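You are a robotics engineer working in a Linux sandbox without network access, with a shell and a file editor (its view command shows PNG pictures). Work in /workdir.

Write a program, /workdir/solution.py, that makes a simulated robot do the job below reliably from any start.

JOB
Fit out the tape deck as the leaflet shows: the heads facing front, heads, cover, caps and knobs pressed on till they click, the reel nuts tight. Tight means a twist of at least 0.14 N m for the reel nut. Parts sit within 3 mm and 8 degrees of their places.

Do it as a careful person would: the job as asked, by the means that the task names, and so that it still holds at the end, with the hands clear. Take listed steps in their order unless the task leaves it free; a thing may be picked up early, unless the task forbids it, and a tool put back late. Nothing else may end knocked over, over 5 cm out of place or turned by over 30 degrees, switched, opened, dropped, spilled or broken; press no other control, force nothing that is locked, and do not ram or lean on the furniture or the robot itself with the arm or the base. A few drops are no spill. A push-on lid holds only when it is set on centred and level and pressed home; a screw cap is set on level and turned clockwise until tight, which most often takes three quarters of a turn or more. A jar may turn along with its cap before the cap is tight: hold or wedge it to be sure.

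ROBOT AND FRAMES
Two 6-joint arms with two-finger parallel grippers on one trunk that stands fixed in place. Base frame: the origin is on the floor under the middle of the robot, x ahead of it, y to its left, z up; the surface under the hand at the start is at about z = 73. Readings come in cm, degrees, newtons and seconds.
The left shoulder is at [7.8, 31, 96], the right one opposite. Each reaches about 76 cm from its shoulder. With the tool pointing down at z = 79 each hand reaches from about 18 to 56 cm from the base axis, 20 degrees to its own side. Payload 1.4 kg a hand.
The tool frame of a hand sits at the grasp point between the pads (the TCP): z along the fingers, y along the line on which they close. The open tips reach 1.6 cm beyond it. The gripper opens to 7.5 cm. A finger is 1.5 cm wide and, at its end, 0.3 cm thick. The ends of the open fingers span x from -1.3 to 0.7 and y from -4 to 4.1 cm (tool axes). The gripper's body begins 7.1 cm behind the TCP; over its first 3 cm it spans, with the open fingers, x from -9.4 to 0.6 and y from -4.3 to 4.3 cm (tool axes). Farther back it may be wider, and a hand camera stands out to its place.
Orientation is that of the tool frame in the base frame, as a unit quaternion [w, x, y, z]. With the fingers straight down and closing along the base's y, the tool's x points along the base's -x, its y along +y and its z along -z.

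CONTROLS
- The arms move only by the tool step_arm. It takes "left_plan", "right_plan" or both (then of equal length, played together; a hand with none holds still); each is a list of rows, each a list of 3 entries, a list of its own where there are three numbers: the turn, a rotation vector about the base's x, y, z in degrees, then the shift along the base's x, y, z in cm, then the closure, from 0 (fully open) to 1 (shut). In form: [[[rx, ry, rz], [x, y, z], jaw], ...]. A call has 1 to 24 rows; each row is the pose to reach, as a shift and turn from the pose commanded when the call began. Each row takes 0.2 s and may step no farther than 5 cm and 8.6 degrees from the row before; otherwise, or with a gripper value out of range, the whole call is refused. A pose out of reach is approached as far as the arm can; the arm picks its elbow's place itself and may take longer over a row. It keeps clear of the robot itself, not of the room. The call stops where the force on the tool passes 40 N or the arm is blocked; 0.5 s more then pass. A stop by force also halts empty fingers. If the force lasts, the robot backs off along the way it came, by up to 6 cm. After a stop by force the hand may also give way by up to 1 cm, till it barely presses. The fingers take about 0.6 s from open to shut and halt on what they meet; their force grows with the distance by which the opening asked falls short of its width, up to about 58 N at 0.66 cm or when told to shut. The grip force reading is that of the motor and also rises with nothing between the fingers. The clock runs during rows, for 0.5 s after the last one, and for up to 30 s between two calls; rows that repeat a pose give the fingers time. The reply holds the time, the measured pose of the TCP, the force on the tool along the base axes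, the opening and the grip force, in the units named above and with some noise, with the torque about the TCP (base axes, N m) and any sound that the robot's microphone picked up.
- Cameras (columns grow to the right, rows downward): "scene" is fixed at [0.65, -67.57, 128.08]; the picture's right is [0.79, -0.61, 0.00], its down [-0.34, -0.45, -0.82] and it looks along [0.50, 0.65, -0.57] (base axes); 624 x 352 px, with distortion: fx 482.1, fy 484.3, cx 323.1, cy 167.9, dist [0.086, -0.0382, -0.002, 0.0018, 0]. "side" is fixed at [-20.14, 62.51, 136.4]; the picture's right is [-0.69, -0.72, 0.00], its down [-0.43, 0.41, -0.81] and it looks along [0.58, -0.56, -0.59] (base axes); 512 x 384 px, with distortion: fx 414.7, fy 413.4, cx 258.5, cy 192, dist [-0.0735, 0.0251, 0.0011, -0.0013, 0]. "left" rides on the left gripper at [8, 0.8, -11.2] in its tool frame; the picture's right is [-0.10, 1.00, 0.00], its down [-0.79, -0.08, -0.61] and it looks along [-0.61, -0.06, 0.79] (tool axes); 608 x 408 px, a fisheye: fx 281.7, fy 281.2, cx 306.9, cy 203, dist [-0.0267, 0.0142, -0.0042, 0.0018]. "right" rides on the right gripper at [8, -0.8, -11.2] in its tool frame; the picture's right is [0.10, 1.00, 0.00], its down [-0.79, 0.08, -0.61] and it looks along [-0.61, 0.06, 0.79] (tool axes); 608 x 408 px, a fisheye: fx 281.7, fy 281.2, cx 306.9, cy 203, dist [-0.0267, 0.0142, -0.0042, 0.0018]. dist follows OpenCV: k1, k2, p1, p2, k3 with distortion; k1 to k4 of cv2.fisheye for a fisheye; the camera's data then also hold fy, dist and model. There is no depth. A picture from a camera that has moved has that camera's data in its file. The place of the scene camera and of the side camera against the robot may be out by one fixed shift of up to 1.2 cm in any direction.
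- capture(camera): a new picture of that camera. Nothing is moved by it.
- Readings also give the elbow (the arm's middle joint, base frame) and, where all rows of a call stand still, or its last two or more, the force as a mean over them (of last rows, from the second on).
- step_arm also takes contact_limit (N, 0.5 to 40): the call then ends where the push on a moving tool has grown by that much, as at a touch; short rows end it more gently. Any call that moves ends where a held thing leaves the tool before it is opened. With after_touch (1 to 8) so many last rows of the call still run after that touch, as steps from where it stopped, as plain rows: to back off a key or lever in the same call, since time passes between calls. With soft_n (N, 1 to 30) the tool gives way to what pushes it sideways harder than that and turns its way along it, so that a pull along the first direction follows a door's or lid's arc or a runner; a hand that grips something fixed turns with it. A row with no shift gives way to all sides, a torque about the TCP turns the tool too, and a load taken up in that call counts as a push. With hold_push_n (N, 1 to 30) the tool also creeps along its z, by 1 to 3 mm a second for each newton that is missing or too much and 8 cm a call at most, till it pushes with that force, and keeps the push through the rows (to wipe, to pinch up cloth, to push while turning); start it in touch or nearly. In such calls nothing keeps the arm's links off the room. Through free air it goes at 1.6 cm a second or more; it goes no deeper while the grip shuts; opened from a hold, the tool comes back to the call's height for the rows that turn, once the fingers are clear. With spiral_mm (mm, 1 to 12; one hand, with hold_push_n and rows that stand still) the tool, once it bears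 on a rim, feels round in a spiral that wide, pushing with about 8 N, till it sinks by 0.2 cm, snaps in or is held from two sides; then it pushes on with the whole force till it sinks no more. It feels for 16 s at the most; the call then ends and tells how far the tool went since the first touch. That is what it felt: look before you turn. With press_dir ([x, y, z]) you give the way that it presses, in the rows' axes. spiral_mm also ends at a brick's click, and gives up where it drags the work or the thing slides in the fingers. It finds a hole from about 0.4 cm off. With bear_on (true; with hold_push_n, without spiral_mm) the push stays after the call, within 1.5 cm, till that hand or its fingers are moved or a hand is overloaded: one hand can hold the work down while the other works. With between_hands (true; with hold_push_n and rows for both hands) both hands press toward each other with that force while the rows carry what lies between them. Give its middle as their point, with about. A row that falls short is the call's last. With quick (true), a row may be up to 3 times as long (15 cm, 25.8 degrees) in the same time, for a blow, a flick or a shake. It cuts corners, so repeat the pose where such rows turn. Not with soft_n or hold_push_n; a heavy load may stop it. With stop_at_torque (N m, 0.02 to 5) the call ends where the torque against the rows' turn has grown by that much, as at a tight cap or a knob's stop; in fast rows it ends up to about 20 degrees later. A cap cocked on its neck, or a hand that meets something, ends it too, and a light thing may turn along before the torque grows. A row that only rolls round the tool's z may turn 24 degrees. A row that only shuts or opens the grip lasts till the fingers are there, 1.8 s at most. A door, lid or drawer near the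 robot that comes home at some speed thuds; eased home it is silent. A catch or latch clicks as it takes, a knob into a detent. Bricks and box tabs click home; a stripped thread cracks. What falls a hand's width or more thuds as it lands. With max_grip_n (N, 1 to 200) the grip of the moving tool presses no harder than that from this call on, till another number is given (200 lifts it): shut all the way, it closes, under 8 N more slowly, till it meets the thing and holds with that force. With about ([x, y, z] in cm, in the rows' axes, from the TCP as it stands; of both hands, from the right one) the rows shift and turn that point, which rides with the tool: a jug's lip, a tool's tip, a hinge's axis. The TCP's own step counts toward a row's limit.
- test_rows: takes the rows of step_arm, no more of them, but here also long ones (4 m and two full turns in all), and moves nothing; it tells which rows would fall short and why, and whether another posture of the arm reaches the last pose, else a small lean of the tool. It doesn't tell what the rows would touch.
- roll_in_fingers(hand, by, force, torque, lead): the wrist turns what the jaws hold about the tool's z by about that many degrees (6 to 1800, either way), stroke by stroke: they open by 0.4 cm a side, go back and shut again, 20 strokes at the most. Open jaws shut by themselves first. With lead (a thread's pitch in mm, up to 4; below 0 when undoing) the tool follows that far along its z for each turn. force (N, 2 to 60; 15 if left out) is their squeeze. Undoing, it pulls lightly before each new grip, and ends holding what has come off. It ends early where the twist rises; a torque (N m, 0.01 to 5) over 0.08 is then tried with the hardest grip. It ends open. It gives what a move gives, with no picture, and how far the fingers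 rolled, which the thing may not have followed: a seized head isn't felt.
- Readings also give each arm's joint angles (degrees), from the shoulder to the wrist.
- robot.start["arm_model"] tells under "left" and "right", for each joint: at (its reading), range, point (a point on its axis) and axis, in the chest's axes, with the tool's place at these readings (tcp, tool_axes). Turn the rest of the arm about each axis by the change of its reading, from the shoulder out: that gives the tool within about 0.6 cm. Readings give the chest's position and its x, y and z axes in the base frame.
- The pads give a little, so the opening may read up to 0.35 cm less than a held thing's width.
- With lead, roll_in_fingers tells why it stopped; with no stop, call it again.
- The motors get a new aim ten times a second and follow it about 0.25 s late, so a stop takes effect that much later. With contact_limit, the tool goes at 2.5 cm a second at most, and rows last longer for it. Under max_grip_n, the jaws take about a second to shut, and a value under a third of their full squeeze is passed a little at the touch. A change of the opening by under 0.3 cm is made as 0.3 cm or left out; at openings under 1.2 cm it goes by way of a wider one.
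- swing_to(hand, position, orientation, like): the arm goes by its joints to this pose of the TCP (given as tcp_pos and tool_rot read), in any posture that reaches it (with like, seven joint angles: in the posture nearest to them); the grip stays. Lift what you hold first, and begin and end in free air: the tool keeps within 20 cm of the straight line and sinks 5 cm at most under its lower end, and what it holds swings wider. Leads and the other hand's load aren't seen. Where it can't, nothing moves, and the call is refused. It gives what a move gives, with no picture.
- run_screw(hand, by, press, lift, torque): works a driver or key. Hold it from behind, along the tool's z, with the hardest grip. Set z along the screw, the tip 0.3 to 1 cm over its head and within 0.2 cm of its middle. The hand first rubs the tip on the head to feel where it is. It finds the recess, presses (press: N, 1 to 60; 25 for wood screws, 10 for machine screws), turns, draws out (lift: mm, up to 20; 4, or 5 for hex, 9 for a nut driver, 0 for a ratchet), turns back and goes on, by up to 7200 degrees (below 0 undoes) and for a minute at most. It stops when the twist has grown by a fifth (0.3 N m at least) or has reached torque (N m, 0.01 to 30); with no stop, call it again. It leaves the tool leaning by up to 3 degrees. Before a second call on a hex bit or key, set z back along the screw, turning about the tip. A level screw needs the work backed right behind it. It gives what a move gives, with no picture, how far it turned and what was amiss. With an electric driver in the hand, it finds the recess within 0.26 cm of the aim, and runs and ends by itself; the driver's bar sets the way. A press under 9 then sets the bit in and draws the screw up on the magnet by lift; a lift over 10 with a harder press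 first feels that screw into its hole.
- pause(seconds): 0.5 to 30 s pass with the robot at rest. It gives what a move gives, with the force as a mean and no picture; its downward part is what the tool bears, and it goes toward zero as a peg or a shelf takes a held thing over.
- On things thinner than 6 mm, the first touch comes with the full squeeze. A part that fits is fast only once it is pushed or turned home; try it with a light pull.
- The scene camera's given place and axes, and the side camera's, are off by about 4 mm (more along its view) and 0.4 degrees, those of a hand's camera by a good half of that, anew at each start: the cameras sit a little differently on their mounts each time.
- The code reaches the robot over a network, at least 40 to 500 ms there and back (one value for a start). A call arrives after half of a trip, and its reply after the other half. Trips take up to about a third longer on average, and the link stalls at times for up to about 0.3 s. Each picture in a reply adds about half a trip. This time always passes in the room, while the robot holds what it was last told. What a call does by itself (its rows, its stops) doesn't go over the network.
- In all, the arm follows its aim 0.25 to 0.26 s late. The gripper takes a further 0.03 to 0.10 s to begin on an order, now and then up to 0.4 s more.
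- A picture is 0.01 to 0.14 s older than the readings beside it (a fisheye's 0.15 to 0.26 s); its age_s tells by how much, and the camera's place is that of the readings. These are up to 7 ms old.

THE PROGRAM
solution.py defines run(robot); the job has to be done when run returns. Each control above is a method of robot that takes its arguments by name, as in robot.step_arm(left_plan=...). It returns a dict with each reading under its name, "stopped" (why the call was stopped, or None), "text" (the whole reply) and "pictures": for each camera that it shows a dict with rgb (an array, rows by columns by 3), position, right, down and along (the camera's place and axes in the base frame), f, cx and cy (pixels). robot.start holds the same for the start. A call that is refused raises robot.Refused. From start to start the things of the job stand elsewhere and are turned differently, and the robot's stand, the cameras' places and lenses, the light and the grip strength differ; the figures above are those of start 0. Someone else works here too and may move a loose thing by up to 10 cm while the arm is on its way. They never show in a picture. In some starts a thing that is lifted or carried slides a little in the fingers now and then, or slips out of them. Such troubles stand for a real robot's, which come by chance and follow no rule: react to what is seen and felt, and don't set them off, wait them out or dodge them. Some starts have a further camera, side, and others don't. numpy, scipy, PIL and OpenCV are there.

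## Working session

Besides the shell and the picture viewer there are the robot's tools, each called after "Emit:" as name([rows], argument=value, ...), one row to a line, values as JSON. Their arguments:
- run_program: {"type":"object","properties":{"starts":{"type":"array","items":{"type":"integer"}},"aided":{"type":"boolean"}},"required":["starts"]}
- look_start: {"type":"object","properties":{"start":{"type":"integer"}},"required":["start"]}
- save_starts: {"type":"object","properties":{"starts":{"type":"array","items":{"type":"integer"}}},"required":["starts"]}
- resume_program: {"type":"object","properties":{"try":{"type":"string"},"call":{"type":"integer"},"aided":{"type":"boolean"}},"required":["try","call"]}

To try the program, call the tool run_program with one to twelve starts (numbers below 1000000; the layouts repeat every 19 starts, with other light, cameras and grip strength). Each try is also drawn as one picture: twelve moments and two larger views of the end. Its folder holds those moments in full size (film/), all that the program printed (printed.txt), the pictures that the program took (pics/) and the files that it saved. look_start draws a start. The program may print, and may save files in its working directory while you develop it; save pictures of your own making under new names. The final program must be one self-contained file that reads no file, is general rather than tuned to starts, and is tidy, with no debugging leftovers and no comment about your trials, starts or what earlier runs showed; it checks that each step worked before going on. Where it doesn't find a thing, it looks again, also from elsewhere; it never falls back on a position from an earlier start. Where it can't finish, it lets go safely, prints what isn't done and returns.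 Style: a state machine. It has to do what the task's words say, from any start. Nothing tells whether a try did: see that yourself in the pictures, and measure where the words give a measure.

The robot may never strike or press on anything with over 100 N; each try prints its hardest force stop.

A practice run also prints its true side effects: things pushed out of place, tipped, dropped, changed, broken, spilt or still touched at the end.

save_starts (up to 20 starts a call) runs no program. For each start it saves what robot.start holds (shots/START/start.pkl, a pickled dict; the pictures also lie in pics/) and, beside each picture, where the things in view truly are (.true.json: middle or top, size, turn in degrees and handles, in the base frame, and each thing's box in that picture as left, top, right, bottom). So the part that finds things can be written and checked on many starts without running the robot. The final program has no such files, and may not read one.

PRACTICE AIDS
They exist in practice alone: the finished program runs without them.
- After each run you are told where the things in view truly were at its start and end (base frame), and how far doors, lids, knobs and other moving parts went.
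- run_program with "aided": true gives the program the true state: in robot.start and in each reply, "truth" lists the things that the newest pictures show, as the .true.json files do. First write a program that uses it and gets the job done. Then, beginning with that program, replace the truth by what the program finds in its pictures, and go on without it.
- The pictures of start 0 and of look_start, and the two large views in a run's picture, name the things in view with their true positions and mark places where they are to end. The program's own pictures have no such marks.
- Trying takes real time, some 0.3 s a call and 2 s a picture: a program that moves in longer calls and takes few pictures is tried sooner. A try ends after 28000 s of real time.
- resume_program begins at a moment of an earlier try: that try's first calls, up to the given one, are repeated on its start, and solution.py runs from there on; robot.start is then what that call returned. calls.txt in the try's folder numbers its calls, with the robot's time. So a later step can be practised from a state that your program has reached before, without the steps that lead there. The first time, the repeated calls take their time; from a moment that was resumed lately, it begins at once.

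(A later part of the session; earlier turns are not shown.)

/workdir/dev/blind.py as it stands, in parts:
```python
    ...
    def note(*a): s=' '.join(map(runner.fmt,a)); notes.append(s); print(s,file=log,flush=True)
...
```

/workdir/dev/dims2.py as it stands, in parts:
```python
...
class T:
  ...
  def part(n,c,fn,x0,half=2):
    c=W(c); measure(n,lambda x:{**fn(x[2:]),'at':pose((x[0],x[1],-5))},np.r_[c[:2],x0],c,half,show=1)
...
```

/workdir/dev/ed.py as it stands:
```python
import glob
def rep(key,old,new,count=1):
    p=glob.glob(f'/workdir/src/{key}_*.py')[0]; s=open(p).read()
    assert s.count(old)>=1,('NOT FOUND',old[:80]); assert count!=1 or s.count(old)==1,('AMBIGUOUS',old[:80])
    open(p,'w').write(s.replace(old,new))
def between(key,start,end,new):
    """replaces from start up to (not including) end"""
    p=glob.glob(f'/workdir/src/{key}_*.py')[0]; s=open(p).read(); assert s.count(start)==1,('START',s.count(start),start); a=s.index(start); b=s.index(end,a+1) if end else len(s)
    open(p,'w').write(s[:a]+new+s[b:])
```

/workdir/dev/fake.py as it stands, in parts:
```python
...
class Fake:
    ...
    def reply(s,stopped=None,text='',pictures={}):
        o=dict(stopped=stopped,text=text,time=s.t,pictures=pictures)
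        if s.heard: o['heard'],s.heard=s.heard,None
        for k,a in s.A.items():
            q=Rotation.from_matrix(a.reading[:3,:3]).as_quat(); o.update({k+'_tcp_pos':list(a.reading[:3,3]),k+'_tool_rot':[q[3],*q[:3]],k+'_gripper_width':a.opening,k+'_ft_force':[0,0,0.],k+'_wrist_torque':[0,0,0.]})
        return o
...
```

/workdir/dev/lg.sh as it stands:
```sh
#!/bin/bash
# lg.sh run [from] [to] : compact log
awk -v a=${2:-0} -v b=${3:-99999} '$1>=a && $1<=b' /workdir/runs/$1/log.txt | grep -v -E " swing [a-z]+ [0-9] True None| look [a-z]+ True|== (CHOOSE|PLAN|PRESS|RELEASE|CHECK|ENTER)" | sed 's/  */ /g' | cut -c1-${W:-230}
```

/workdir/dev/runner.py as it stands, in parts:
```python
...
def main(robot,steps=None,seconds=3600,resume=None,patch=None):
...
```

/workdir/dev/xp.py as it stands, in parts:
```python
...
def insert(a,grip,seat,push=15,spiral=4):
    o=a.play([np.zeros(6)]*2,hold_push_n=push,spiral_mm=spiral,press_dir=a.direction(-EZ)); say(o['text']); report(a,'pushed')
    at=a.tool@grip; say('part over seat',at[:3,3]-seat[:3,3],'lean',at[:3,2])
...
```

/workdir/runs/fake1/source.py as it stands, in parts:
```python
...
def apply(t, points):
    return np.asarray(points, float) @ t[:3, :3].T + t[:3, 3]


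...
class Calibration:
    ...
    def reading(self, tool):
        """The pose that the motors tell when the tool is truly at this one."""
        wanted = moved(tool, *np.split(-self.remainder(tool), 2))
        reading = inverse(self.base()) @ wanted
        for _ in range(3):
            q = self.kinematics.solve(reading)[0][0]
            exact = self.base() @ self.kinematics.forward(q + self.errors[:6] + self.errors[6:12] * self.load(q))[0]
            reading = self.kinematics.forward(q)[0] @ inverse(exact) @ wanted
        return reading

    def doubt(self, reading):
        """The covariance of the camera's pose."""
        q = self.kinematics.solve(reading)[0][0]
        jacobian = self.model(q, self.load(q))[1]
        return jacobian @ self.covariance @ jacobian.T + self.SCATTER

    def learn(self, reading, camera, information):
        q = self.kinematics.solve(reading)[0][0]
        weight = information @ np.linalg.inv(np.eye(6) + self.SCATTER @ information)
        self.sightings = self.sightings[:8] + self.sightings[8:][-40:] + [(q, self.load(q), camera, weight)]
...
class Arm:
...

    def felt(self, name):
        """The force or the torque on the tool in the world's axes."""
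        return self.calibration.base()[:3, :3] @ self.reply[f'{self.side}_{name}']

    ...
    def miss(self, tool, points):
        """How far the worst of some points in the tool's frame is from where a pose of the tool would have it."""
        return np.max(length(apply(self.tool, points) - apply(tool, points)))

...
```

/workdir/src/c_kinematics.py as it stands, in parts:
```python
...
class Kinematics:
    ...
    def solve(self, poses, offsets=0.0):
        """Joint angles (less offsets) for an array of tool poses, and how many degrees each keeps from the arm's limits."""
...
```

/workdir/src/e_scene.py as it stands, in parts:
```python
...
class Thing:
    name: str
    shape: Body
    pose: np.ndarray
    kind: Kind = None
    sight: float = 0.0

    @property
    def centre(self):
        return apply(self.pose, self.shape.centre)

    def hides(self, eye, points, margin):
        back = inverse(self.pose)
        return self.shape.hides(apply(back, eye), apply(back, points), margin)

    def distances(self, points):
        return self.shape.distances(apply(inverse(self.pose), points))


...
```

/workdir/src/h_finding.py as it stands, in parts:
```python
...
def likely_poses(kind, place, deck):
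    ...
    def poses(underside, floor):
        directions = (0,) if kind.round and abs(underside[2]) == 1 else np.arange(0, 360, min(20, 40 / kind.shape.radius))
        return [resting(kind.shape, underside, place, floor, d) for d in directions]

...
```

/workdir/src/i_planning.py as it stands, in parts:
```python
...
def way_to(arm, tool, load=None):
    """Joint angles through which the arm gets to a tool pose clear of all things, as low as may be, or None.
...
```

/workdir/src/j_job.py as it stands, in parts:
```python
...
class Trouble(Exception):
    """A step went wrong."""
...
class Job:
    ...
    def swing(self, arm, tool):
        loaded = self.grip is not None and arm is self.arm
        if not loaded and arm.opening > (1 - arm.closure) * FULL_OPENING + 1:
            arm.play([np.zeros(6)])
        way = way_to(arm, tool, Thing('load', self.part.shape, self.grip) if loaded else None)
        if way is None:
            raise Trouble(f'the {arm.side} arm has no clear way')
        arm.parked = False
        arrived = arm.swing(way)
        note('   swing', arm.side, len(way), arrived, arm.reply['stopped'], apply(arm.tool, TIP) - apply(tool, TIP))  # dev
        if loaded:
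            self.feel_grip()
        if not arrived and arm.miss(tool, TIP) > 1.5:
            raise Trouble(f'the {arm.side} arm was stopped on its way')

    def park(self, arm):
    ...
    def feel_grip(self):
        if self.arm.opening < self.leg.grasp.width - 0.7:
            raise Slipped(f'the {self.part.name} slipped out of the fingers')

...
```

```bash
cd /workdir/dev && python - <<'E'
from ed import *
rep('h',"""        directions = (0,) if kind.round and abs(underside[2]) == 1 else np.arange(0, 360, min(20, 40 / kind.shape.radius))
""","""        directions = np.arange(0, 360, min(20, 40 / kind.shape.radius)) / (2 if kind.reversible else 1)
        directions = (0,) if kind.round and abs(underside[2]) == 1 else directions
""")
rep('j',"""        way = way_to(arm, tool, Thing('load', self.part.shape, self.grip) if loaded else None)
        if way is None:
            raise Trouble(f'the {arm.side} arm has no clear way')
        arm.parked = False
        arrived = arm.swing(way)
        note('   swing', arm.side, len(way), arrived, arm.reply['stopped'], apply(arm.tool, TIP) - apply(tool, TIP))  # dev
        if loaded:
            self.feel_grip()
        if not arrived and arm.miss(tool, TIP) > 1.5:
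            raise Trouble(f'the {arm.side} arm was stopped on its way')
""","""        for _ in range(3):
            way = way_to(arm, tool, Thing('load', self.part.shape, self.grip) if loaded else None)
            if way is None:
                raise Trouble(f'the {arm.side} arm has no clear way')
            arm.parked = False
            arrived = arm.swing(way)
            note('   swing', arm.side, len(way), arrived, arm.reply['stopped'], apply(arm.tool, TIP) - apply(tool, TIP))  # dev
            if loaded:
                self.feel_grip()
            if arrived or arm.miss(tool, TIP) < 1.5:
                return
            if not arm.stretched:
                break
        raise Trouble(f'the {arm.side} arm was stopped on its way')
""")
rep('g',"""    def felt(self, name):""","""    @property
    def stretched(self):
        \"\"\"Whether the elbow is so straight that the joints' friction may read as a collision.\"\"\"
        return self.calibration.kinematics.solve(self.reading)[0][0, 2] < 35 * DEGREE

    def felt(self, name):""")
E
cat blind.py | head -80; (timeout 500 python t_parts.py 7 > /tmp/t1.txt 2>&1 &); timeout 500 python t_parts.py 18; cat /tmp/t1.txt
```

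```text
"""the whole job's motion logic on the fake robot, with the truth in place of pictures: blind.py seed layouts..."""
from fake import *
import runner,types,copy,traceback
def go(n,seed,steps=None):
    os.makedirs(f'/workdir/runs/blind{n}',exist_ok=True); os.chdir(f'/workdir/runs/blind{n}'); log=open('log.txt','w'); notes=[]
    def note(*a): s=' '.join(map(runner.fmt,a)); notes.append(s); print(s,file=log,flush=True)
    G=Job.run.__globals__; G['note']=note
    Fake.pic=lambda s,side:s.st['pictures'][side]
    f=Fake(n,note); rng=np.random.default_rng(seed*100+n)
    for a in f.b.arms: a.calibration.errors[:6]=rng.normal(0,1,6)*np.radians([1,1,1,1.5,1.2,3])*(seed>0)
    job=Job(f); b=job.bench; b.deck=copy.copy(f.b.deck); twin={}
    for a,t in zip(b.arms,f.b.arms): a.calibration=copy.deepcopy(t.calibration)
    def ident(self,views):
        if not twin:
            for p in f.b.parts: q=copy.copy(p); twin[q]=p; b.parts.append(q)
            job.full_reel=min(job.loose(REELS),key=lambda p:p.centre[0])
        for q,p in twin.items():
            if q not in b.parts: q.pose=p.pose; b.parts.append(q)
        b.unseen=[]
    Job.identify=lambda s,v:v and ident(s,v); Job.confirm=lambda s,v:True; Job.fit_grip=lambda s,*a:None; Job.sight_held=lambda s,resting=False:None
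    Arm.picture=lambda s:types.SimpleNamespace(eye=apply(s.tool,s.calibration.mount[:3,3])); Arm.look=lambda s,*a,**k:s.picture()
    def h(s):
        s.views_from_above(s.seat.pose(b)[:3,3]); s.part.pose=twin[s.part].pose; return s.part.pose[2,3]-s.seat.pose(b)[2,3]
    Job.height_over_seat=h
    for a in b.arms: a.move(a.calibration.base()@pose((27,38*a.hand_side,97),hand_axes(0,0))); a.parked=True
    job.state=State.FIND; t0=time.time()
    if steps:
        ident(job,1); keep=steps(job.steps)
        for st in job.steps[:job.steps.index(keep[0])]:
            for x in st:
                q=min(job.loose(x.kind),key=lambda p:length(p.centre-x.pose(b)[:3,3])); q.pose=twin[q].pose=x.pose(b); job.seated.append(q)
        job.steps=keep
    print(n,end=' ',flush=True)
    try: job.run()
    except Exception: traceback.print_exc(file=sys.stdout)
    print('   robot %.0f real %.0f'%(f.t,time.time()-t0),*['\n   '+s[:170] for s in notes if 'TROUBLE' in s or 'TOUCH' in s or 'out of reach' in s or s.startswith('plan') and (float(s.split('(')[0].split()[-1])>6.5)][:14],flush=True)
if __name__=='__main__':
    for n in sys.argv[3:]: go(int(n),int(sys.argv[2]),eval('lambda s:'+sys.argv[1]) if sys.argv[1]!='s' else None)
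18 10 35s cap(22,-11)1.24 guide (42,-18)1.02 capsta(44,3)1.12 holder(-34,-11)1.19 record(-28,-11)1.17 erase (-22,-11)1.05 
   lacking ['cap', 'pinch roller', 'guide roller', 'play head'] cap(28,-11)0.64 cap(34,-12)0.62/180 pinch (44,8)0.88/24 guide (-34,-11)0.67 guide (-22,-10)0.59 guide (16,-11)0.58 guide (42,16)0.52 guide (-41,-17)0.48/28 guide (41,2)0.47/28 play h(-32,-9)0.82/92 play h(43,16)0.65/89
7 10 21s record(-28,-14)1.17/90 play h(-34,-11)1.09 erase (-22,-11)0.99 
   lacking ['guide roller', 'holder'] guide (-28,-11)0.69 guide (16,-12)0.59/90 guide (-17,-12)0.56 guide (-37,-18)0.54/28 holder(-28,-11)0.94
3 10 22s capsta(28,-2)1.21 record(-28,-11)1.27 play h(-34,-11)1.06 erase (-22,-11)1.09 
   lacking ['guide roller'] guide (9,-16)0.78/28 guide (17,-12)0.58 guide (-16,-12)0.56/90 holder(42,-13)0.62 holder(51,12)0.60
```

```bash
cd /workdir/dev && timeout 200 python blind.py 's[8:]' 1 0 | tail -20; sed -n 1,70p ../runs/blind0/log.txt | cut -c1-170; grep -n "TOUCH" -B12 -A3 fake.py | head -70
```

```text
0 The tape deck is fitted out.
   robot 129 real 10 
   FAKE TOUCH left reel nut -0.27
== FIND None t 3.00
== CHOOSE None t 3.00
== PLAN left reel nut t 3.00
plan reel nut 2.70 ((left 2.94 h90 t10 c0.0 [-23.   3.] h75 t10 c0.2 ))
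== PICK left reel nut t 3.00
   swing left 1 True None [.00 .00 .00]
   down [.00 .00 -.00] [.00 .00 .00] None
FAKE gripped reel nut 0.00
   shut 2.84 2.94 [.00 .00 -.00]
== ENTER left reel nut t 10.80
   swing left 3 True None [.00 -.00 .00]
   hover [.00 -.00 2.0] [.00 .00 .00]
   peck [.00 -.00 .80] 1.60 [.00 .00 .00] 
== PRESS left reel nut t 16.20
   lowered [.00 -.00 .78] [.00 .00 .00] 
== RELEASE left reel nut t 17.20
FAKE released reel nut True
== CHECK left reel nut t 19.40
== SPIN left reel nut t 19.40
   swing left 1 True None [.00 -.00 .00]
   touch [.87 -.27 .00] [.00 .00 .00]
FAKE TOUCH left reel nut -0.27
   orbited 4 [.89 .44 -.47] [.00 .00 .00]
   swing left 1 True None [.00 -.00 .00]
   touch [.87 -.27 .00] [.00 .00 .00]
   orbited 3.36 [-.45 -1.4 -.67] [.00 .00 .00]
== TIGHTEN left reel nut t 48.40
   swing left 1 True None [.00 -.00 -.00]
FAKE gripped reel nut 0.00
   gripped 2.81 [.00 .00 .00]
   turned -3.50 98 2.81 [.00 .00 .00] torque 
FAKE released reel nut True
   swing left 1 True None [.00 -.00 -.00]
FAKE gripped reel nut 0.00
   gripped 2.81 [.00 .00 .00]
   turned -3.50 98 2.81 [.00 .00 .00] torque 
FAKE released reel nut True
== CHOOSE left reel nut t 62.80
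== PLAN right reel nut t 62.80
plan reel nut 2.90 ((right 2.94 h105 t20 c0.0 [23.  2.] h120 t20 c0.4 ))
== PICK right reel nut t 62.80
   swing left 1 True None [-.00 -.00 .00]
   swing right 1 True None [-.00 -.00 -.00]
   down [-.00 -.00 .00] [.00 .00 .00] None
FAKE gripped reel nut -0.00
   shut 2.83 2.94 [-.00 -.00 .00]
== ENTER right reel nut t 73.60
   swing right 3 True None [-.01 -.00 .00]
   hover [-.00 -.00 2.0] [.00 -.00 .00]
   peck [-.00 -.00 .80] 1.60 [.00 .00 .00] 
== PRESS right reel nut t 79.00
   lowered [-.01 -.00 .78] [.00 .00 .00] 
== RELEASE right reel nut t 80.00
FAKE released reel nut True
== CHECK right reel nut t 82.20
== SPIN right reel nut t 82.20
   swing right 1 True None [-.01 -.00 -.00]
   touch [1.1 -.23 .00] [.00 .00 .00]
   orbited 4 [1.1 .48 -.48] [.00 .00 .00]
   swing right 1 True None [-.01 -.00 -.00]
   touch [1.1 -.23 -.01] [.00 .00 .00]
   orbited 3.32 [-.23 -1.4 -.29] [.00 .00 .00]
== TIGHTEN right reel nut t 111.00
   swing right 3 True None [-.01 -.00 .00]
FAKE gripped reel nut -0.00
   gripped 2.84 [.00 .00 .00]
   turned -3.50 98 2.84 [.00 .00 .00] torque 
FAKE released reel nut True
   swing right 1 True None [-.01 -.00 .00]
FAKE gripped reel nut -0.00
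117-                for p in s.b.parts if w<a.opening-.2 else []:
118-                    t=inverse(a.tool)@p.pose; sk=apply(t,p.shape.skin); k=(abs(sk[:,0]+.3)<1.3)&(sk[:,2]<1.6)&(sk[:,2]>-2)
119-                    if p.kind not in(None,HOLDERS) and k.any() and abs(sk[k,1]).max()<a.opening/2+.1:
120-                        k|=p.kind is not REELS; y0,y1=sk[k,1].min(),sk[k,1].max()
121-                        if y1-y0>w:
122-                            g=moved(t,-EY*(y0+y1)/2); a.held=p,g; w=y1-y0-.1; s.log('FAKE gripped',p.name,(y0+y1)/2)
123-                            if p.kind is NUTS and p in s.on: p.thread=getattr(p,'thread',THREAD_START)
124-                a.opening=w
125-            F=arm_balls(a,a.calibration.kinematics.solve(a.reading)[0][0],a.opening); mine=a.held and a.held[0]
126-            for th in obstacles(a,mine)+other_hand(a):
127-                g=clearance(F,[th],.1)
128-                if mine and th.name!='stand' and not s.seat_of(mine,1.)[0] and th.name!='holder': g=min(g,clearance(balls(apply(mine.pose,mine.shape.skin),0),[th],.1)+.1)
129:                if g<-.12 and s.last_warn!=(th.name,round(g,1)): s.log('FAKE TOUCH',a.side,th.name,g); s.last_warn=th.name,round(g,1)
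130-        return s.reply(text=text)
131-if __name__=='__main__':
132-    import runner
```

```bash
cd /workdir && cat > solution.py <<'E'
import sys; sys.path.insert(0,'/workdir/dev')
import runner
def run(robot):
    runner.main(robot,lambda s:s[6:],1000)
E
```

```text
(no output)
```

Emit:
run_program(starts=[114,136,122,131])

```text
start 114: the program did not end by itself; ended at 730 s after 343 calls; force stops 0; side effects: none; picture: runs/015_start114/film.png
truly, at the start (base frame, cm): tape deck middle [44.4, 7.7, 78.7], turned -90.0 degrees; reel table middle [54.4, 31.2, 74.7], turned -90.0 degrees; full tape reel middle [52.4, 43.2, 77.7], turned -90.0 degrees; reel table middle [45.9, -20.8, 74.7], turned 85.0 degrees; empty tape reel middle [52.4, -27.8, 77.7], turned -90.0 degrees; guide roller middle [47.4, 35.3, 74.7], turned 56.0 degrees; guide roller middle [27.7, -22.9, 74.2], turned -114.0 degrees; pinch roller middle [53.2, -15.5, 74.7], turned 0.0 degrees; capstan sleeve middle [38.7, -16.6, 75.0], turned 85.0 degrees; reel nut middle [46.9, 30.5, 74.7], turned -90.0 degrees; reel nut middle [46.9, -15.1, 74.7], turned -90.0 degrees; roller cap middle [39.9, 35.7, 74.7], turned -90.0 degrees; roller cap middle [33.7, -14.5, 74.7], turned -90.0 degrees; roller cap middle [33.7, -20.3, 74.7], turned -90.0 degrees; control knob middle [39.9, 41.5, 74.7], turned -90.0 degrees; control knob middle [39.9, 47.3, 74.7], turned -90.0 degrees
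truly, at the end (base frame, cm): tape deck middle [44.4, 7.7, 78.7], turned -90.0 degrees; reel table middle [49.4, 16.3, 80.0], turned -106.0 degrees; full tape reel middle [57.1, 49.3, 74.5], turned -79.0 degrees; reel table middle [49.4, -0.8, 80.0], turned 145.0 degrees; empty tape reel middle [52.4, -27.8, 77.7], turned -90.0 degrees; guide roller middle [47.4, 35.4, 74.7], turned 56.0 degrees; guide roller middle [27.7, -22.9, 74.2], turned -114.0 degrees; pinch roller middle [53.2, -15.5, 74.7], turned 0.0 degrees; capstan sleeve middle [38.7, -16.6, 75.0], turned 85.0 degrees; reel nut middle [46.9, 30.5, 74.7], turned -90.0 degrees; reel nut middle [46.9, -15.1, 74.7], turned -90.0 degrees; roller cap middle [39.9, 35.7, 74.7], turned -90.0 degrees; roller cap middle [33.7, -14.5, 74.7], turned -90.0 degrees; roller cap middle [33.7, -20.3, 74.7], turned -90.0 degrees; control knob middle [39.9, 41.5, 74.7], turned -90.0 degrees; control knob middle [39.7, 47.3, 74.7], turned -90.0 degrees
WATCHDOG
  File "<frozen runpy>", line 203, in _run_module_as_main
  File "<frozen runpy>", line 88, in _run_code
  File "solution.py", line 4, in run
    runner.main(robot,lambda s:s[6:],1000)
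  File "/workdir/dev/runner.py", line 50, in main
    try: job.run()
  File "/workdir/src/j_job.py", line 62, in run
    self.state = getattr(self, self.state.value)()
  File "/workdir/dev/runner.py", line 47, in g
    return f(self,*a)
  File "/workdir/src/j_job.py", line 185, in find
    self.identify(views if self.leg or side < 0 else [])
  File "/workdir/src/j_job.py", line 211, in identify
    holder = surest(fit_at(HOLDERS, place, views, self.bench.things) for place in around if not head.centre[2] > PLATE_Z)
  File "/workdir/src/h_finding.py", line 136, in surest
    return sorted(parts, key=operator.attrgetter('sight'), reverse=True)
  File "/workdir/src/j_job.py", line 211, in <genexpr>
    holder = surest(fit_at(HOLDERS, place, views, self.bench.things) for place in around if not head.centre[2] > PLATE_Z)
  File "/workdir/src/h_finding.py", line 105, in fit_at
    score, at = search(kind, poses, views, near, 0.6 + 0.4 * kind.shape.radius if kind.colours else 2.0)
  File "/workdir/src/h_finding.py", line 85, in search
    return max(((sight(kind, at, views, things), at) for at in fits), key=first)
  File "/workdir/src/h_finding.py", line 85, in <genexpr>
    return max(((sight(kind, at, views, things), at) for at in fits), key=first)
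  File "/workdir/src/h_finding.py", line 50, in sight
    return sights(kind, at, views, things, NO_SHIFT, 0)[0]
  File "/workdir/src/h_finding.py", line 45, in sights
    edges = support(kind.shape, at, views, things, shifts, blur).clip(0)
  File "/workdir/src/d_pictures.py", line 173, in support
    edges = seen_edges(shape, at, view, things)
  File "/workdir/src/d_pictures.py", line 166, in seen_edges
    return edges[view.shows(edges[:, :3], things)]
  File "/workdir/src/d_pictures.py", line 70, in shows
    shown[shown] = ~thing.hides(self.eye, points[shown], grown)
  File "/workdir/src/e_scene.py", line 132, in hides
    return self.shape.hides(apply(back, eye), apply(back, points), margin)
  File "/workdir/src/b_shapes.py", line 61, in hides
    in_line = length(centres) ** 2 - (unit(rays) @ centres.T) ** 2 < (self.balls[:, 3] + margin) ** 2

start 136: the program did not end by itself; ended at 684 s after 294 calls; force stops 6, the hardest at 40 N; side effects: none; picture: runs/015_start136/film.png
truly, at the start (base frame, cm): tape deck middle [54.4, -7.3, 78.7], turned -90.0 degrees; reel table middle [64.4, 16.2, 74.7], turned -90.0 degrees; full tape reel middle [62.4, 28.2, 77.7], turned -90.0 degrees; reel table middle [64.4, -30.8, 74.7], turned -90.0 degrees; empty tape reel middle [62.4, -42.8, 77.7], turned -90.0 degrees; guide roller middle [48.2, 37.1, 73.8], turned 94.0 degrees; guide roller middle [38.0, -16.7, 74.3], turned -112.0 degrees; pinch roller middle [48.3, -40.0, 74.7], turned -30.0 degrees; capstan sleeve middle [52.8, -34.8, 75.0], turned 83.0 degrees; reel nut middle [56.9, 15.5, 74.7], turned -90.0 degrees; reel nut middle [56.9, -30.1, 74.7], turned -90.0 degrees; roller cap middle [49.9, 20.7, 74.7], turned -90.0 degrees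; roller cap middle [43.7, -29.5, 74.7], turned -90.0 degrees; roller cap middle [43.7, -35.3, 74.7], turned -90.0 degrees; control knob middle [49.9, 26.5, 74.7], turned -90.0 degrees; control knob middle [49.9, 32.3, 74.7], turned -90.0 degrees
truly, at the end (base frame, cm): tape deck middle [54.4, -7.3, 78.7], turned -90.0 degrees; reel table middle [58.2, 1.6, 81.4], turned -129.0 degrees; full tape reel middle [62.4, 28.2, 77.7], turned -90.0 degrees; reel table middle [64.4, -30.8, 74.7], turned -90.0 degrees; empty tape reel middle [62.4, -42.8, 77.7], turned -90.0 degrees; guide roller middle [48.2, 37.1, 73.8], turned 94.0 degrees; guide roller middle [38.0, -16.7, 74.3], turned -112.0 degrees; pinch roller middle [48.3, -40.0, 74.7], turned -31.0 degrees; capstan sleeve middle [52.8, -34.8, 75.0], turned 83.0 degrees; reel nut middle [56.9, 15.5, 74.7], turned -90.0 degrees; reel nut middle [56.9, -30.1, 74.7], turned -90.0 degrees; roller cap middle [49.9, 20.7, 74.7], turned -90.0 degrees; roller cap middle [43.7, -29.5, 74.7], turned -90.0 degrees; roller cap middle [43.7, -35.3, 74.7], turned -90.0 degrees; control knob middle [49.9, 26.5, 74.7], turned -90.0 degrees; control knob middle [49.9, 32.3, 74.7], turned -90.0 degrees
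WATCHDOG
  File "<frozen runpy>", line 203, in _run_module_as_main
  File "<frozen runpy>", line 88, in _run_code
  File "solution.py", line 4, in run
    runner.main(robot,lambda s:s[6:],1000)
  File "/workdir/dev/runner.py", line 50, in main
    try: job.run()
  File "/workdir/src/j_job.py", line 62, in run
    self.state = getattr(self, self.state.value)()
  File "/workdir/dev/runner.py", line 47, in g
    return f(self,*a)
  File "/workdir/src/j_job.py", line 184, in find
    views += [v for place in places for v in self.view_of(place, 24, views if again else ())]
  File "/workdir/src/j_job.py", line 130, in view_of
    return [arm.look()]
  File "/workdir/src/g_arm.py", line 142, in look
    view = self.picture()
  File "/workdir/src/g_arm.py", line 132, in picture
    return View(self.robot.capture(camera=self.side)['pictures'][self.side], tool @ self.calibration.mount, tool, hand_at(self.opening))
  File "/workdir/dev/lib.py", line 29, in call
    o=getattr(s._r,name)(**kw); pickle.dump((name,kw,s._pack(o)),s._f); s._f.flush(); return o
    nap()

start 122: the program ran to its end; ended at 237 s after 118 calls; force stops 0; side effects: none; picture: runs/015_start122/film.png
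truly, at the start (base frame, cm): tape deck middle [38.9, 6.6, 78.7], turned 1.0 degrees; reel table middle [51.1, 28.6, 74.7], turned -130.0 degrees; full tape reel middle [47.4, 43.2, 77.7], turned -90.0 degrees; reel table middle [49.4, -15.8, 74.7], turned -90.0 degrees; empty tape reel middle [47.4, -27.8, 77.7], turned -90.0 degrees; guide roller middle [40.4, 49.7, 74.7], turned -15.0 degrees; guide roller middle [33.0, -13.6, 74.7], turned -129.0 degrees; pinch roller middle [39.3, -27.4, 74.7], turned -84.0 degrees; capstan sleeve middle [43.6, -21.6, 75.0], turned -174.0 degrees; reel nut middle [41.0, 29.0, 74.7], turned 17.0 degrees; reel nut middle [41.9, -15.1, 74.7], turned -90.0 degrees; roller cap middle [34.9, 35.7, 74.7], turned -90.0 degrees; roller cap middle [28.7, -14.5, 74.7], turned -90.0 degrees; roller cap middle [27.6, -19.5, 74.7], turned 71.0 degrees; control knob middle [34.9, 41.5, 74.7], turned -90.0 degrees; control knob middle [34.9, 47.3, 74.7], turned -90.0 degrees
truly, at the end (base frame, cm): tape deck middle [38.9, 6.6, 78.7], turned 1.0 degrees; reel table middle [47.3, 11.8, 80.0], turned -161.0 degrees; full tape reel middle [47.4, 43.2, 77.7], turned -90.0 degrees; reel table middle [30.3, 11.3, 80.0], turned -98.0 degrees; empty tape reel middle [47.4, -27.8, 77.7], turned -90.0 degrees; guide roller middle [40.4, 49.7, 74.7], turned -15.0 degrees; guide roller middle [33.0, -13.6, 74.7], turned -129.0 degrees; pinch roller middle [39.3, -27.4, 74.7], turned -84.0 degrees; capstan sleeve middle [43.6, -21.6, 75.0], turned -174.0 degrees; reel nut middle [41.0, 29.0, 74.7], turned 17.0 degrees; reel nut middle [41.9, -15.1, 74.7], turned -90.0 degrees; roller cap middle [34.9, 35.7, 74.7], turned -90.0 degrees; roller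 cap middle [28.7, -14.5, 74.7], turned -90.0 degrees; roller cap middle [27.6, -19.5, 74.7], turned 71.0 degrees; control knob middle [34.9, 41.5, 74.7], turned -90.0 degrees; control knob middle [34.9, 47.3, 74.7], turned -90.0 degrees
Not done: full reel, empty reel, left reel nut, right reel nut. The last trouble: the left arm has no clear way.
real 376 cpu 124 calls 118

start 131: the program ran to its end; ended at 14 s after 10 calls; force stops 0; side effects: none; picture: runs/015_start131/film.png
truly, at the start (base frame, cm): tape deck middle [59.4, 2.7, 78.7], turned -90.0 degrees; reel table middle [70.2, 28.6, 74.7], turned 179.0 degrees; full tape reel middle [67.4, 38.2, 77.7], turned -90.0 degrees; reel table middle [69.4, -20.8, 74.7], turned -90.0 degrees; empty tape reel middle [67.4, -32.8, 77.7], turned -90.0 degrees; guide roller middle [43.0, 43.0, 74.3], turned -156.0 degrees; guide roller middle [41.6, -27.8, 73.8], turned 172.0 degrees; pinch roller middle [49.3, -31.1, 74.7], turned 58.0 degrees; capstan sleeve middle [44.6, -21.1, 75.0], turned -30.0 degrees; reel nut middle [61.9, 25.5, 74.7], turned -90.0 degrees; reel nut middle [60.0, -22.0, 74.7], turned 61.0 degrees; roller cap middle [54.9, 30.7, 74.7], turned -90.0 degrees; roller cap middle [48.7, -19.5, 74.7], turned -90.0 degrees; roller cap middle [48.7, -25.3, 74.7], turned -90.0 degrees; control knob middle [54.9, 36.5, 74.7], turned -90.0 degrees; control knob middle [54.9, 42.3, 74.7], turned -90.0 degrees
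truly, at the end (base frame, cm): tape deck middle [59.4, 2.7, 78.7], turned -90.0 degrees; reel table middle [70.2, 28.6, 74.7], turned 179.0 degrees; full tape reel middle [67.4, 38.2, 77.7], turned -90.0 degrees; reel table middle [69.4, -20.8, 74.7], turned -90.0 degrees; empty tape reel middle [67.4, -32.8, 77.7], turned -90.0 degrees; guide roller middle [43.0, 43.0, 74.3], turned -156.0 degrees; guide roller middle [41.6, -27.8, 73.8], turned 172.0 degrees; pinch roller middle [49.3, -31.1, 74.7], turned 58.0 degrees; capstan sleeve middle [44.6, -21.1, 75.0], turned -30.0 degrees; reel nut middle [61.9, 25.5, 74.7], turned -90.0 degrees; reel nut middle [60.0, -22.0, 74.7], turned 61.0 degrees; roller cap middle [54.9, 30.7, 74.7], turned -90.0 degrees; roller cap middle [48.7, -19.5, 74.7], turned -90.0 degrees; roller cap middle [48.7, -25.3, 74.7], turned -90.0 degrees; control knob middle [54.9, 36.5, 74.7], turned -90.0 degrees; control knob middle [54.9, 42.3, 74.7], turned -90.0 degrees
The tape deck was not found.
Not done: left reel table, right reel table, full reel, empty reel, left reel nut, right reel nut. 
real 24 cpu 6 calls 10
```

```bash
cd /workdir; W=200 dev/lg.sh 015_start114 28 150; echo ======; W=200 dev/lg.sh 015_start136 28 150 | head -70
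```

```text
 30 found ((reel [-35.5 8.0 3.8] 1.54 0) (reel [35.4 8.0 3.8] 1.29 0) (cover [40.1 -7.5 1.6] 1.41 0) (reel table [-23.5 10.0 .80] 1.48 0) (reel table [28.5 1.5 .80] 1.34 0) (reel nut [-22.8 2.5 .85] 1
 30 doubtful ((guide roller [30.5 -16.6 .35] 0.93 28))
 35 closer guide roller 0.84 [30.5 -16.6 .35] 27.92
 35 holder (([-28.0 -10.7 .50] 1.19))
 35 tape (([-35.5 8.0 3.8] 0.21) ([35.4 8.0 3.8] 0.01))
 35 plan reel table 2.60 ((left 5.40 h92 t20 c0.0 [-23. 10.] h75 t20 c0.0 ))
 35 == PICK left reel table t 79.10
 38 track [.00 .06 -.06] [.00 .00 .00] 1.26
 41 down [.01 -.12 .11] [-.10 -1.5 2.2] None
 43 shut 5.30 5.40 [.07 .03 -.06]
 44 grip [.06 .01 .01] 0.07 [.67]
 47 grip [-.01 .01 .01] 0.05 [.63]
 49 hover [.01 .01 4.7] [.13 .22 -.05]
 50 peck [-.02 .10 3.8] 4.40 [.90 -.63 1.4] 
 51 lowered [-.09 .12 .10] [.70 -1.0 1.8] 
 54 height [-.01 .00 -.01] [-.30 -.81 -.00] 1.22
 54 plan reel table 2.80 ((right 5.40 h58 t20 c0.2 [28. 1.] h120 t20 c0.0 ))
 54 == PICK right reel table t 107.50
 57 track [.01 .08 -.05] [.00 .00 .00] 0.87
 59 down [-.01 -.05 .00] [-1.0 -.35 2.5] None
 60 shut 5.01 5.40 [.06 .01 -.16]
 61 grip [-.08 .00 -.02] -0.67 [.49]
 64 grip [.01 -.01 -.02] -0.09 [.67]
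 66 hover [-.13 .18 4.9] [.14 .04 -.10]
 67 hover [.11 -.21 4.4] [-.56 -.48 -.15]
 68 hover [-.08 -.02 4.6] [.06 -.02 .15]
 69 hover [-.06 .09 4.7] [.27 .05 .03]
 70 peck [.04 -.03 4.1] 4.40 [-3.7 5.6 8.0] 
 71 held True [.10 -.14 .20] [.29 .14 -.00] [.61]
 73 grip [.01 .00 .06] 1.02 [.63]
 75 hover [.07 -.18 4.7] [-.34 -.26 .25]
 76 hover [-.09 .13 4.9] [.34 .32 -.02]
 77 hover [-.02 .16 4.8] [.34 .32 -.02]
 78 hover [-.11 .06 4.7] [.05 .11 .08]
 79 peck [-.03 -.02 3.4] 4.40 [2.5 -2.4 -1.7] 
 80 lowered [.00 -.01 -.06] [4.0 -6.3 2.1] 
 83 height [.00 .00 -.11] [.14 -.18 .00] 0.90
 83 plan reel 8.50 ((left 1.20 h80 t14 c0.8 [-36. 8.] h25 t2 c0.4 ))
 83 == PICK full reel t 144.30
 86 track [.04 .01 .01] [.00 .00 .00] 1.53
 90 look left False [23 34] [0 0] [.06 -.10 -.18]
 92 down [-.12 -.17 .34] [-.00 -1.9 5.1] None
 95 shut 1.65 1.20 [.13 -.10 -.38]
 97 !! TROUBLE Trouble('the fingers did not get hold of the reel')
 97 == RECOVER full reel t 172.90
 98 == FIND full reel t 173.80
 102 found ((reel [-35.5 8.1 3.8] 1.56 0))
 102 doubtful ()
 102 holder (([-28.0 -10.7 .50] 0.86))
 102 tape (([35.4 8.0 3.8] 0.00) ([-35.5 8.1 3.8] 0.17))
 102 plan reel 9.30 ((left 1.20 h140 t14 c0.8 [-35. 8.] h25 t2 c0.4 ))
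 102 == PICK full reel t 183.60
 104 track [-.04 -.06 .01] [.00 .00 .00] 1.55
 110 down [-.04 -.03 -.08] [1.0 .46 2.2] None
 111 shut 1.34 1.20 [-.06 .11 .29]
 112 !! TROUBLE Trouble('the left arm has no clear way')
 112 == RECOVER full reel t 207.70
 115 grip [-.01 .01 .01] 0.00 [.40]
 122 track [-.30 -.99 .01] [-.39 .28 -.21] 0.15
 122 GONE reel [-35.5 8.1 3.2]
 122 == FIND full reel t 227.70
 126 found ()
 126 doubtful ((reel [-41.6 12.1 3.8] 0.68 0) (reel [-11.6 5.6 5.6] 0.55 1))
 130 closer reel 0.65 [-41.6 11.6 3.8] 0.00
 135 closer reel 0.30 [-11.1 8.4 5.6] 0.00
 135 holder (([-28.0 -10.7 .50] 1.00))
 135 tape (([35.4 8.0 3.8] 0.00) ([-41.6 11.6 3.8] 0.15))
 135 plan reel 8.20 ((left 1.20 h100 t14 c0.5 [-42. 12.] h25 t2 c0.4 ))
 135 == PICK full reel t 258.20
 137 track [-.09 .41 -.01] [.00 .00 .00] 0.76
 144 down [.07 .10 .35] [.30 -1.1 3.2] None
 147 shut 0.00 1.20 [-.08 -.03 -.18]
 149 !! TROUBLE Trouble('the fingers did not get hold of the reel')
 149 == RECOVER full reel t 287.30
 150 == FIND full reel t 288.40
======
 31 found ((reel [35.4 8.0 3.8] 1.38 0) (reel [-35.6 8.0 3.8] 1.31 0) (cover [40.1 -7.4 1.6] 1.00 0) (reel table [23.3 10.0 .80] 1.50 0) (reel table [-23.5 9.9 .80] 1.37 0) (reel nut [22.7 2.5 .85] 1.
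 31 doubtful ((holder [-41.9 12.7 .50] 0.54 0) (erase head [-22.2 -10.9 1.7] 0.95 0) (erase head [-22.1 8.9 1.7] 0.50 0) (erase head [-27.7 8.7 .98] 0.50 90) (erase head [-47.8 -18.3 1.7] 0.47 0))
 35 closer erase head 0.96 [-22.2 -10.9 1.7] 0.00
 35 tape (([35.4 8.0 3.8] 0.02) ([-35.6 8.0 3.8] 0.20))
 35 plan reel table 3.40 ((left 5.40 h92 t30 c0.1 [-24. 10.] h60 t30 c0.1 ))
 35 == PICK left reel table t 80.00
 37 track [-.01 .07 -.06] [.00 .00 .00] 1.10
 40 down [-.06 -.05 .11] [.18 1.4 1.7] None
 41 shut 5.30 5.40 [-.06 -.05 -.03]
 42 grip [-.22 -.01 -.03] -0.65 [.64]
 45 grip [.00 -.00 -.01] -0.02 [.63]
 47 hover [.03 -.13 4.6] [-.34 .47 -.23]
 48 hover [-.12 -.17 4.3] [-.55 .26 -.15]
 49 hover [.02 .01 4.6] [-.14 .08 .09]
 50 peck [-.03 .19 4.0] 4.40 [4.9 8.2 3.9] 
 51 held True [-.14 -.14 .12] [.14 .69 .00] [.50]
 54 grip [.00 -.01 .01] 0.06 [.58]
 56 hover [-.35 -.76 2.8] [-2.1 .76 -.16]
 57 hover [-.72 -1.3 2.8] [-3.3 1.8 .02]
 58 hover [-1.2 -2.1 .98] [-5.7 3.2 .09]
 59 hover [-.87 -1.3 2.2] [-3.7 2.1 .18]
 60 peck [-.88 -1.3 3.5] 4.40 [2.7 5.8 1.4] 
 61 lowered [-1.3 -2.2 -.09] [-.93 .93 3.3] 
 65 look left False [0 38] [42 235] [-.32 -.25 .26]
 65 height [-.00 -.00 3.4] [-.21 .18 .00] 0.17
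 65 !! TROUBLE Trouble('the reel table has not stayed in its place')
 65 == RECOVER left reel table t 113.30
 66 == FIND left reel table t 115.80
 70 found ()
 70 doubtful ((reel table [-9.2 3.5 6.3] 0.76 34))
 75 closer reel table 0.71 [-9.2 3.4 6.4] 32.06
 75 plan reel table 5.10 ((left 5.40 h60 t28 c1.2 [-9. 3.] h30 t60 c0.0 ))
 75 == PICK left reel table t 137.00
 77 track [-.00 -.01 .00] [-.75 -.59 .99] 0.23
 77 GONE reel table [-9.2 3.4 6.4]
 77 == FIND left reel table t 142.50
 81 found ()
 81 doubtful ((reel table [-8.7 3.6 6.4] 0.79 32))
 85 closer reel table 0.60 [-9.1 3.8 5.8] 0.00
 98 found ()
 98 doubtful ((reel table [-9.4 3.9 6.4] 0.80 33))
 102 closer reel table 0.59 [-9.6 3.9 6.4] 33.90
 115 found ()
 115 doubtful ((reel table [-9.4 3.5 6.3] 0.58 36))
 120 closer reel table 0.67 [-9.2 3.5 6.3] 33.69
 120 plan reel table 6.20 ((left 5.40 h54 t27 c1.8 [-9. 3.] h30 t60 c0.0 ))
 120 == PICK left reel table t 243.70
 122 track [-.19 -.13 .01] [-.42 -.42 .69] 0.33
 122 GONE reel table [-9.2 3.5 6.3]
 122 == FIND left reel table t 249.10
 126 found ()
 126 doubtful ((reel table [-8.7 3.5 6.4] 0.79 33))
 130 closer reel table 0.58 [-8.4 3.5 6.3] 33.69
 143 found ()
 143 doubtful ((reel table [-9.3 4.0 6.3] 0.74 34))
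 147 closer reel table 0.55 [-9.5 4.1 6.3] 33.69
```

```bash
cd /workdir && W=200 dev/lg.sh 015_start122 60 150; echo =====; cat runs/015_start131/log.txt; cat runs/015_start131/calls.txt | cut -c1-200; ls runs/015_start131/pics
```

```text
 61 track [-.01 .04 -.04] [.00 .00 .00] 1.26
 63 down [-.00 -.04 .03] [-.19 .17 2.0] None
 64 shut 5.28 5.40 [-.12 .01 -.05]
 65 grip [-.00 -.00 -.00] -0.44 [.59]
 68 grip [-.00 -.00 -.00] 0.28 [.63]
 70 hover [-.11 -.02 4.8] [-.50 .09 -.26]
 71 hover [.01 -.13 4.6] [.05 -.07 -.15]
 72 hover [-.10 .03 4.5] [-.08 -.04 -.13]
 73 hover [.16 -.08 4.7] [.34 -.27 -.15]
 74 peck [.05 -.08 3.8] 4.40 [-1.8 -5.4 -.67] 
 75 lowered [.03 .01 .23] [-1.0 -3.4 1.7] 
 78 height [-.02 .01 -.14] [-.13 -.22 .00] 1.14
 78 plan reel 9.90 ((left 1.20 h70 t14 c0.8 [-35. 8.] h1 t4 c0.3 ))
 78 == PICK full reel t 145.10
 80 track [.01 -.04 .08] [.00 .00 .00] 1.46
 81 !! TROUBLE Trouble('the left arm has no clear way')
 81 == RECOVER full reel t 153.20
 82 == FIND full reel t 156.20
 82 plan reel 9.60 ((left 1.20 h70 t14 c0.6 [-35. 8.] h1 t4 c0.3 ))
 82 == PICK full reel t 156.20
 84 track [-.03 -.04 .05] [.00 .00 .00] 1.45
 85 !! TROUBLE Trouble('the left arm has no clear way')
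 85 == RECOVER full reel t 161.50
 86 == FIND full reel t 164.80
 86 plan reel 9.50 ((left 1.20 h70 t14 c0.4 [-35. 8.] h1 t4 c0.3 ))
 86 == PICK full reel t 164.80
 88 track [-.01 .00 .04] [.00 .00 .00] 1.47
 89 !! TROUBLE Trouble('the left arm has no clear way')
 89 == RECOVER full reel t 170.00
 90 == FIND full reel t 173.60
 90 plan reel 9.40 ((left 1.20 h70 t14 c0.4 [-36. 8.] h1 t4 c0.3 ))
 90 == PICK full reel t 173.60
 92 track [.03 .00 .00] [.00 .00 .00] 1.45
 93 !! TROUBLE Trouble('the left arm has no clear way')
 93 == RECOVER full reel t 178.80
 94 == FIND full reel t 182.60
 94 plan reel 9.40 ((left 1.20 h70 t14 c0.4 [-35. 8.] h1 t4 c0.3 ))
 94 == PICK full reel t 182.60
 96 track [.05 .04 .01] [.00 .00 .00] 1.46
 97 !! TROUBLE Trouble('the left arm has no clear way')
 97 == RECOVER full reel t 187.60
 98 == FIND full reel t 191.50
 98 plan reel 9.40 ((left 1.20 h70 t14 c0.4 [-35. 8.] h1 t4 c0.3 ))
 98 == PICK full reel t 191.50
 100 track [-.02 -.02 -.02] [.00 .00 .00] 1.45
 101 !! TROUBLE Trouble('the left arm has no clear way')
 101 == RECOVER full reel t 196.70
 102 == FIND full reel t 199.90
 102 plan reel 9.40 ((left 1.20 h70 t14 c0.4 [-35. 8.] h1 t4 c0.3 ))
 102 == PICK full reel t 199.90
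 104 track [-.04 -.02 -.01] [.00 .00 .00] 1.46
 105 !! TROUBLE Trouble('the left arm has no clear way')
 105 == RECOVER full reel t 205.10
 106 == FIND full reel t 208.80
 106 plan reel 9.40 ((left 1.20 h70 t14 c0.4 [-35. 8.] h1 t4 c0.3 ))
 106 == PICK full reel t 208.80
 108 track [.02 .02 -.02] [.00 .00 .00] 1.45
 109 !! TROUBLE Trouble('the left arm has no clear way')
 109 == RECOVER full reel t 213.80
 110 == FIND full reel t 217.30
 110 plan reel 9.50 ((left 1.20 h70 t14 c0.4 [-35. 8.] h1 t4 c0.3 ))
 110 == PICK full reel t 217.30
 112 track [-.02 .01 .02] [.00 .00 .00] 1.46
 113 !! TROUBLE Trouble('the left arm has no clear way')
 113 == RECOVER full reel t 222.70
 114 == FIND full reel t 226.20
 114 plan reel 9.40 ((left 1.20 h70 t14 c0.4 [-35. 8.] h1 t4 c0.3 ))
 114 == PICK full reel t 226.20
 116 track [.00 -.02 -.02] [.00 .00 .00] 1.45
 117 !! TROUBLE Trouble('the left arm has no clear way')
=====
   0 == ORIENT None t 0.00
  10 == FINISH None t 13.40
1 1.5 s step_arm
2 3.0 s step_arm
3 4.8 s step_arm
4 5.2 s capture
5 7.5 s step_arm
6 7.8 s capture
7 10.8 s step_arm
8 11.1 s capture
9 13.4 s step_arm
10 13.7 s capture
000_left.json
000_left.png
000_right.json
000_right.png
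000_scene.json
000_scene.png
000_side.json
000_side.png
004_left.json
004_left.png
007_left.json
007_left.png
010_left.json
010_left.png
012_left.json
012_left.png
```

```bash
cd /workdir && python -c "
import cv2,numpy as np
I=[cv2.imread(f'runs/015_start131/pics/{n}_left.png') for n in ('004','007','010','012')]
cv2.imwrite('v/a.png',np.vstack([np.hstack(I[:2]),np.hstack(I[2:])]))"
```

```text
(no output)
```

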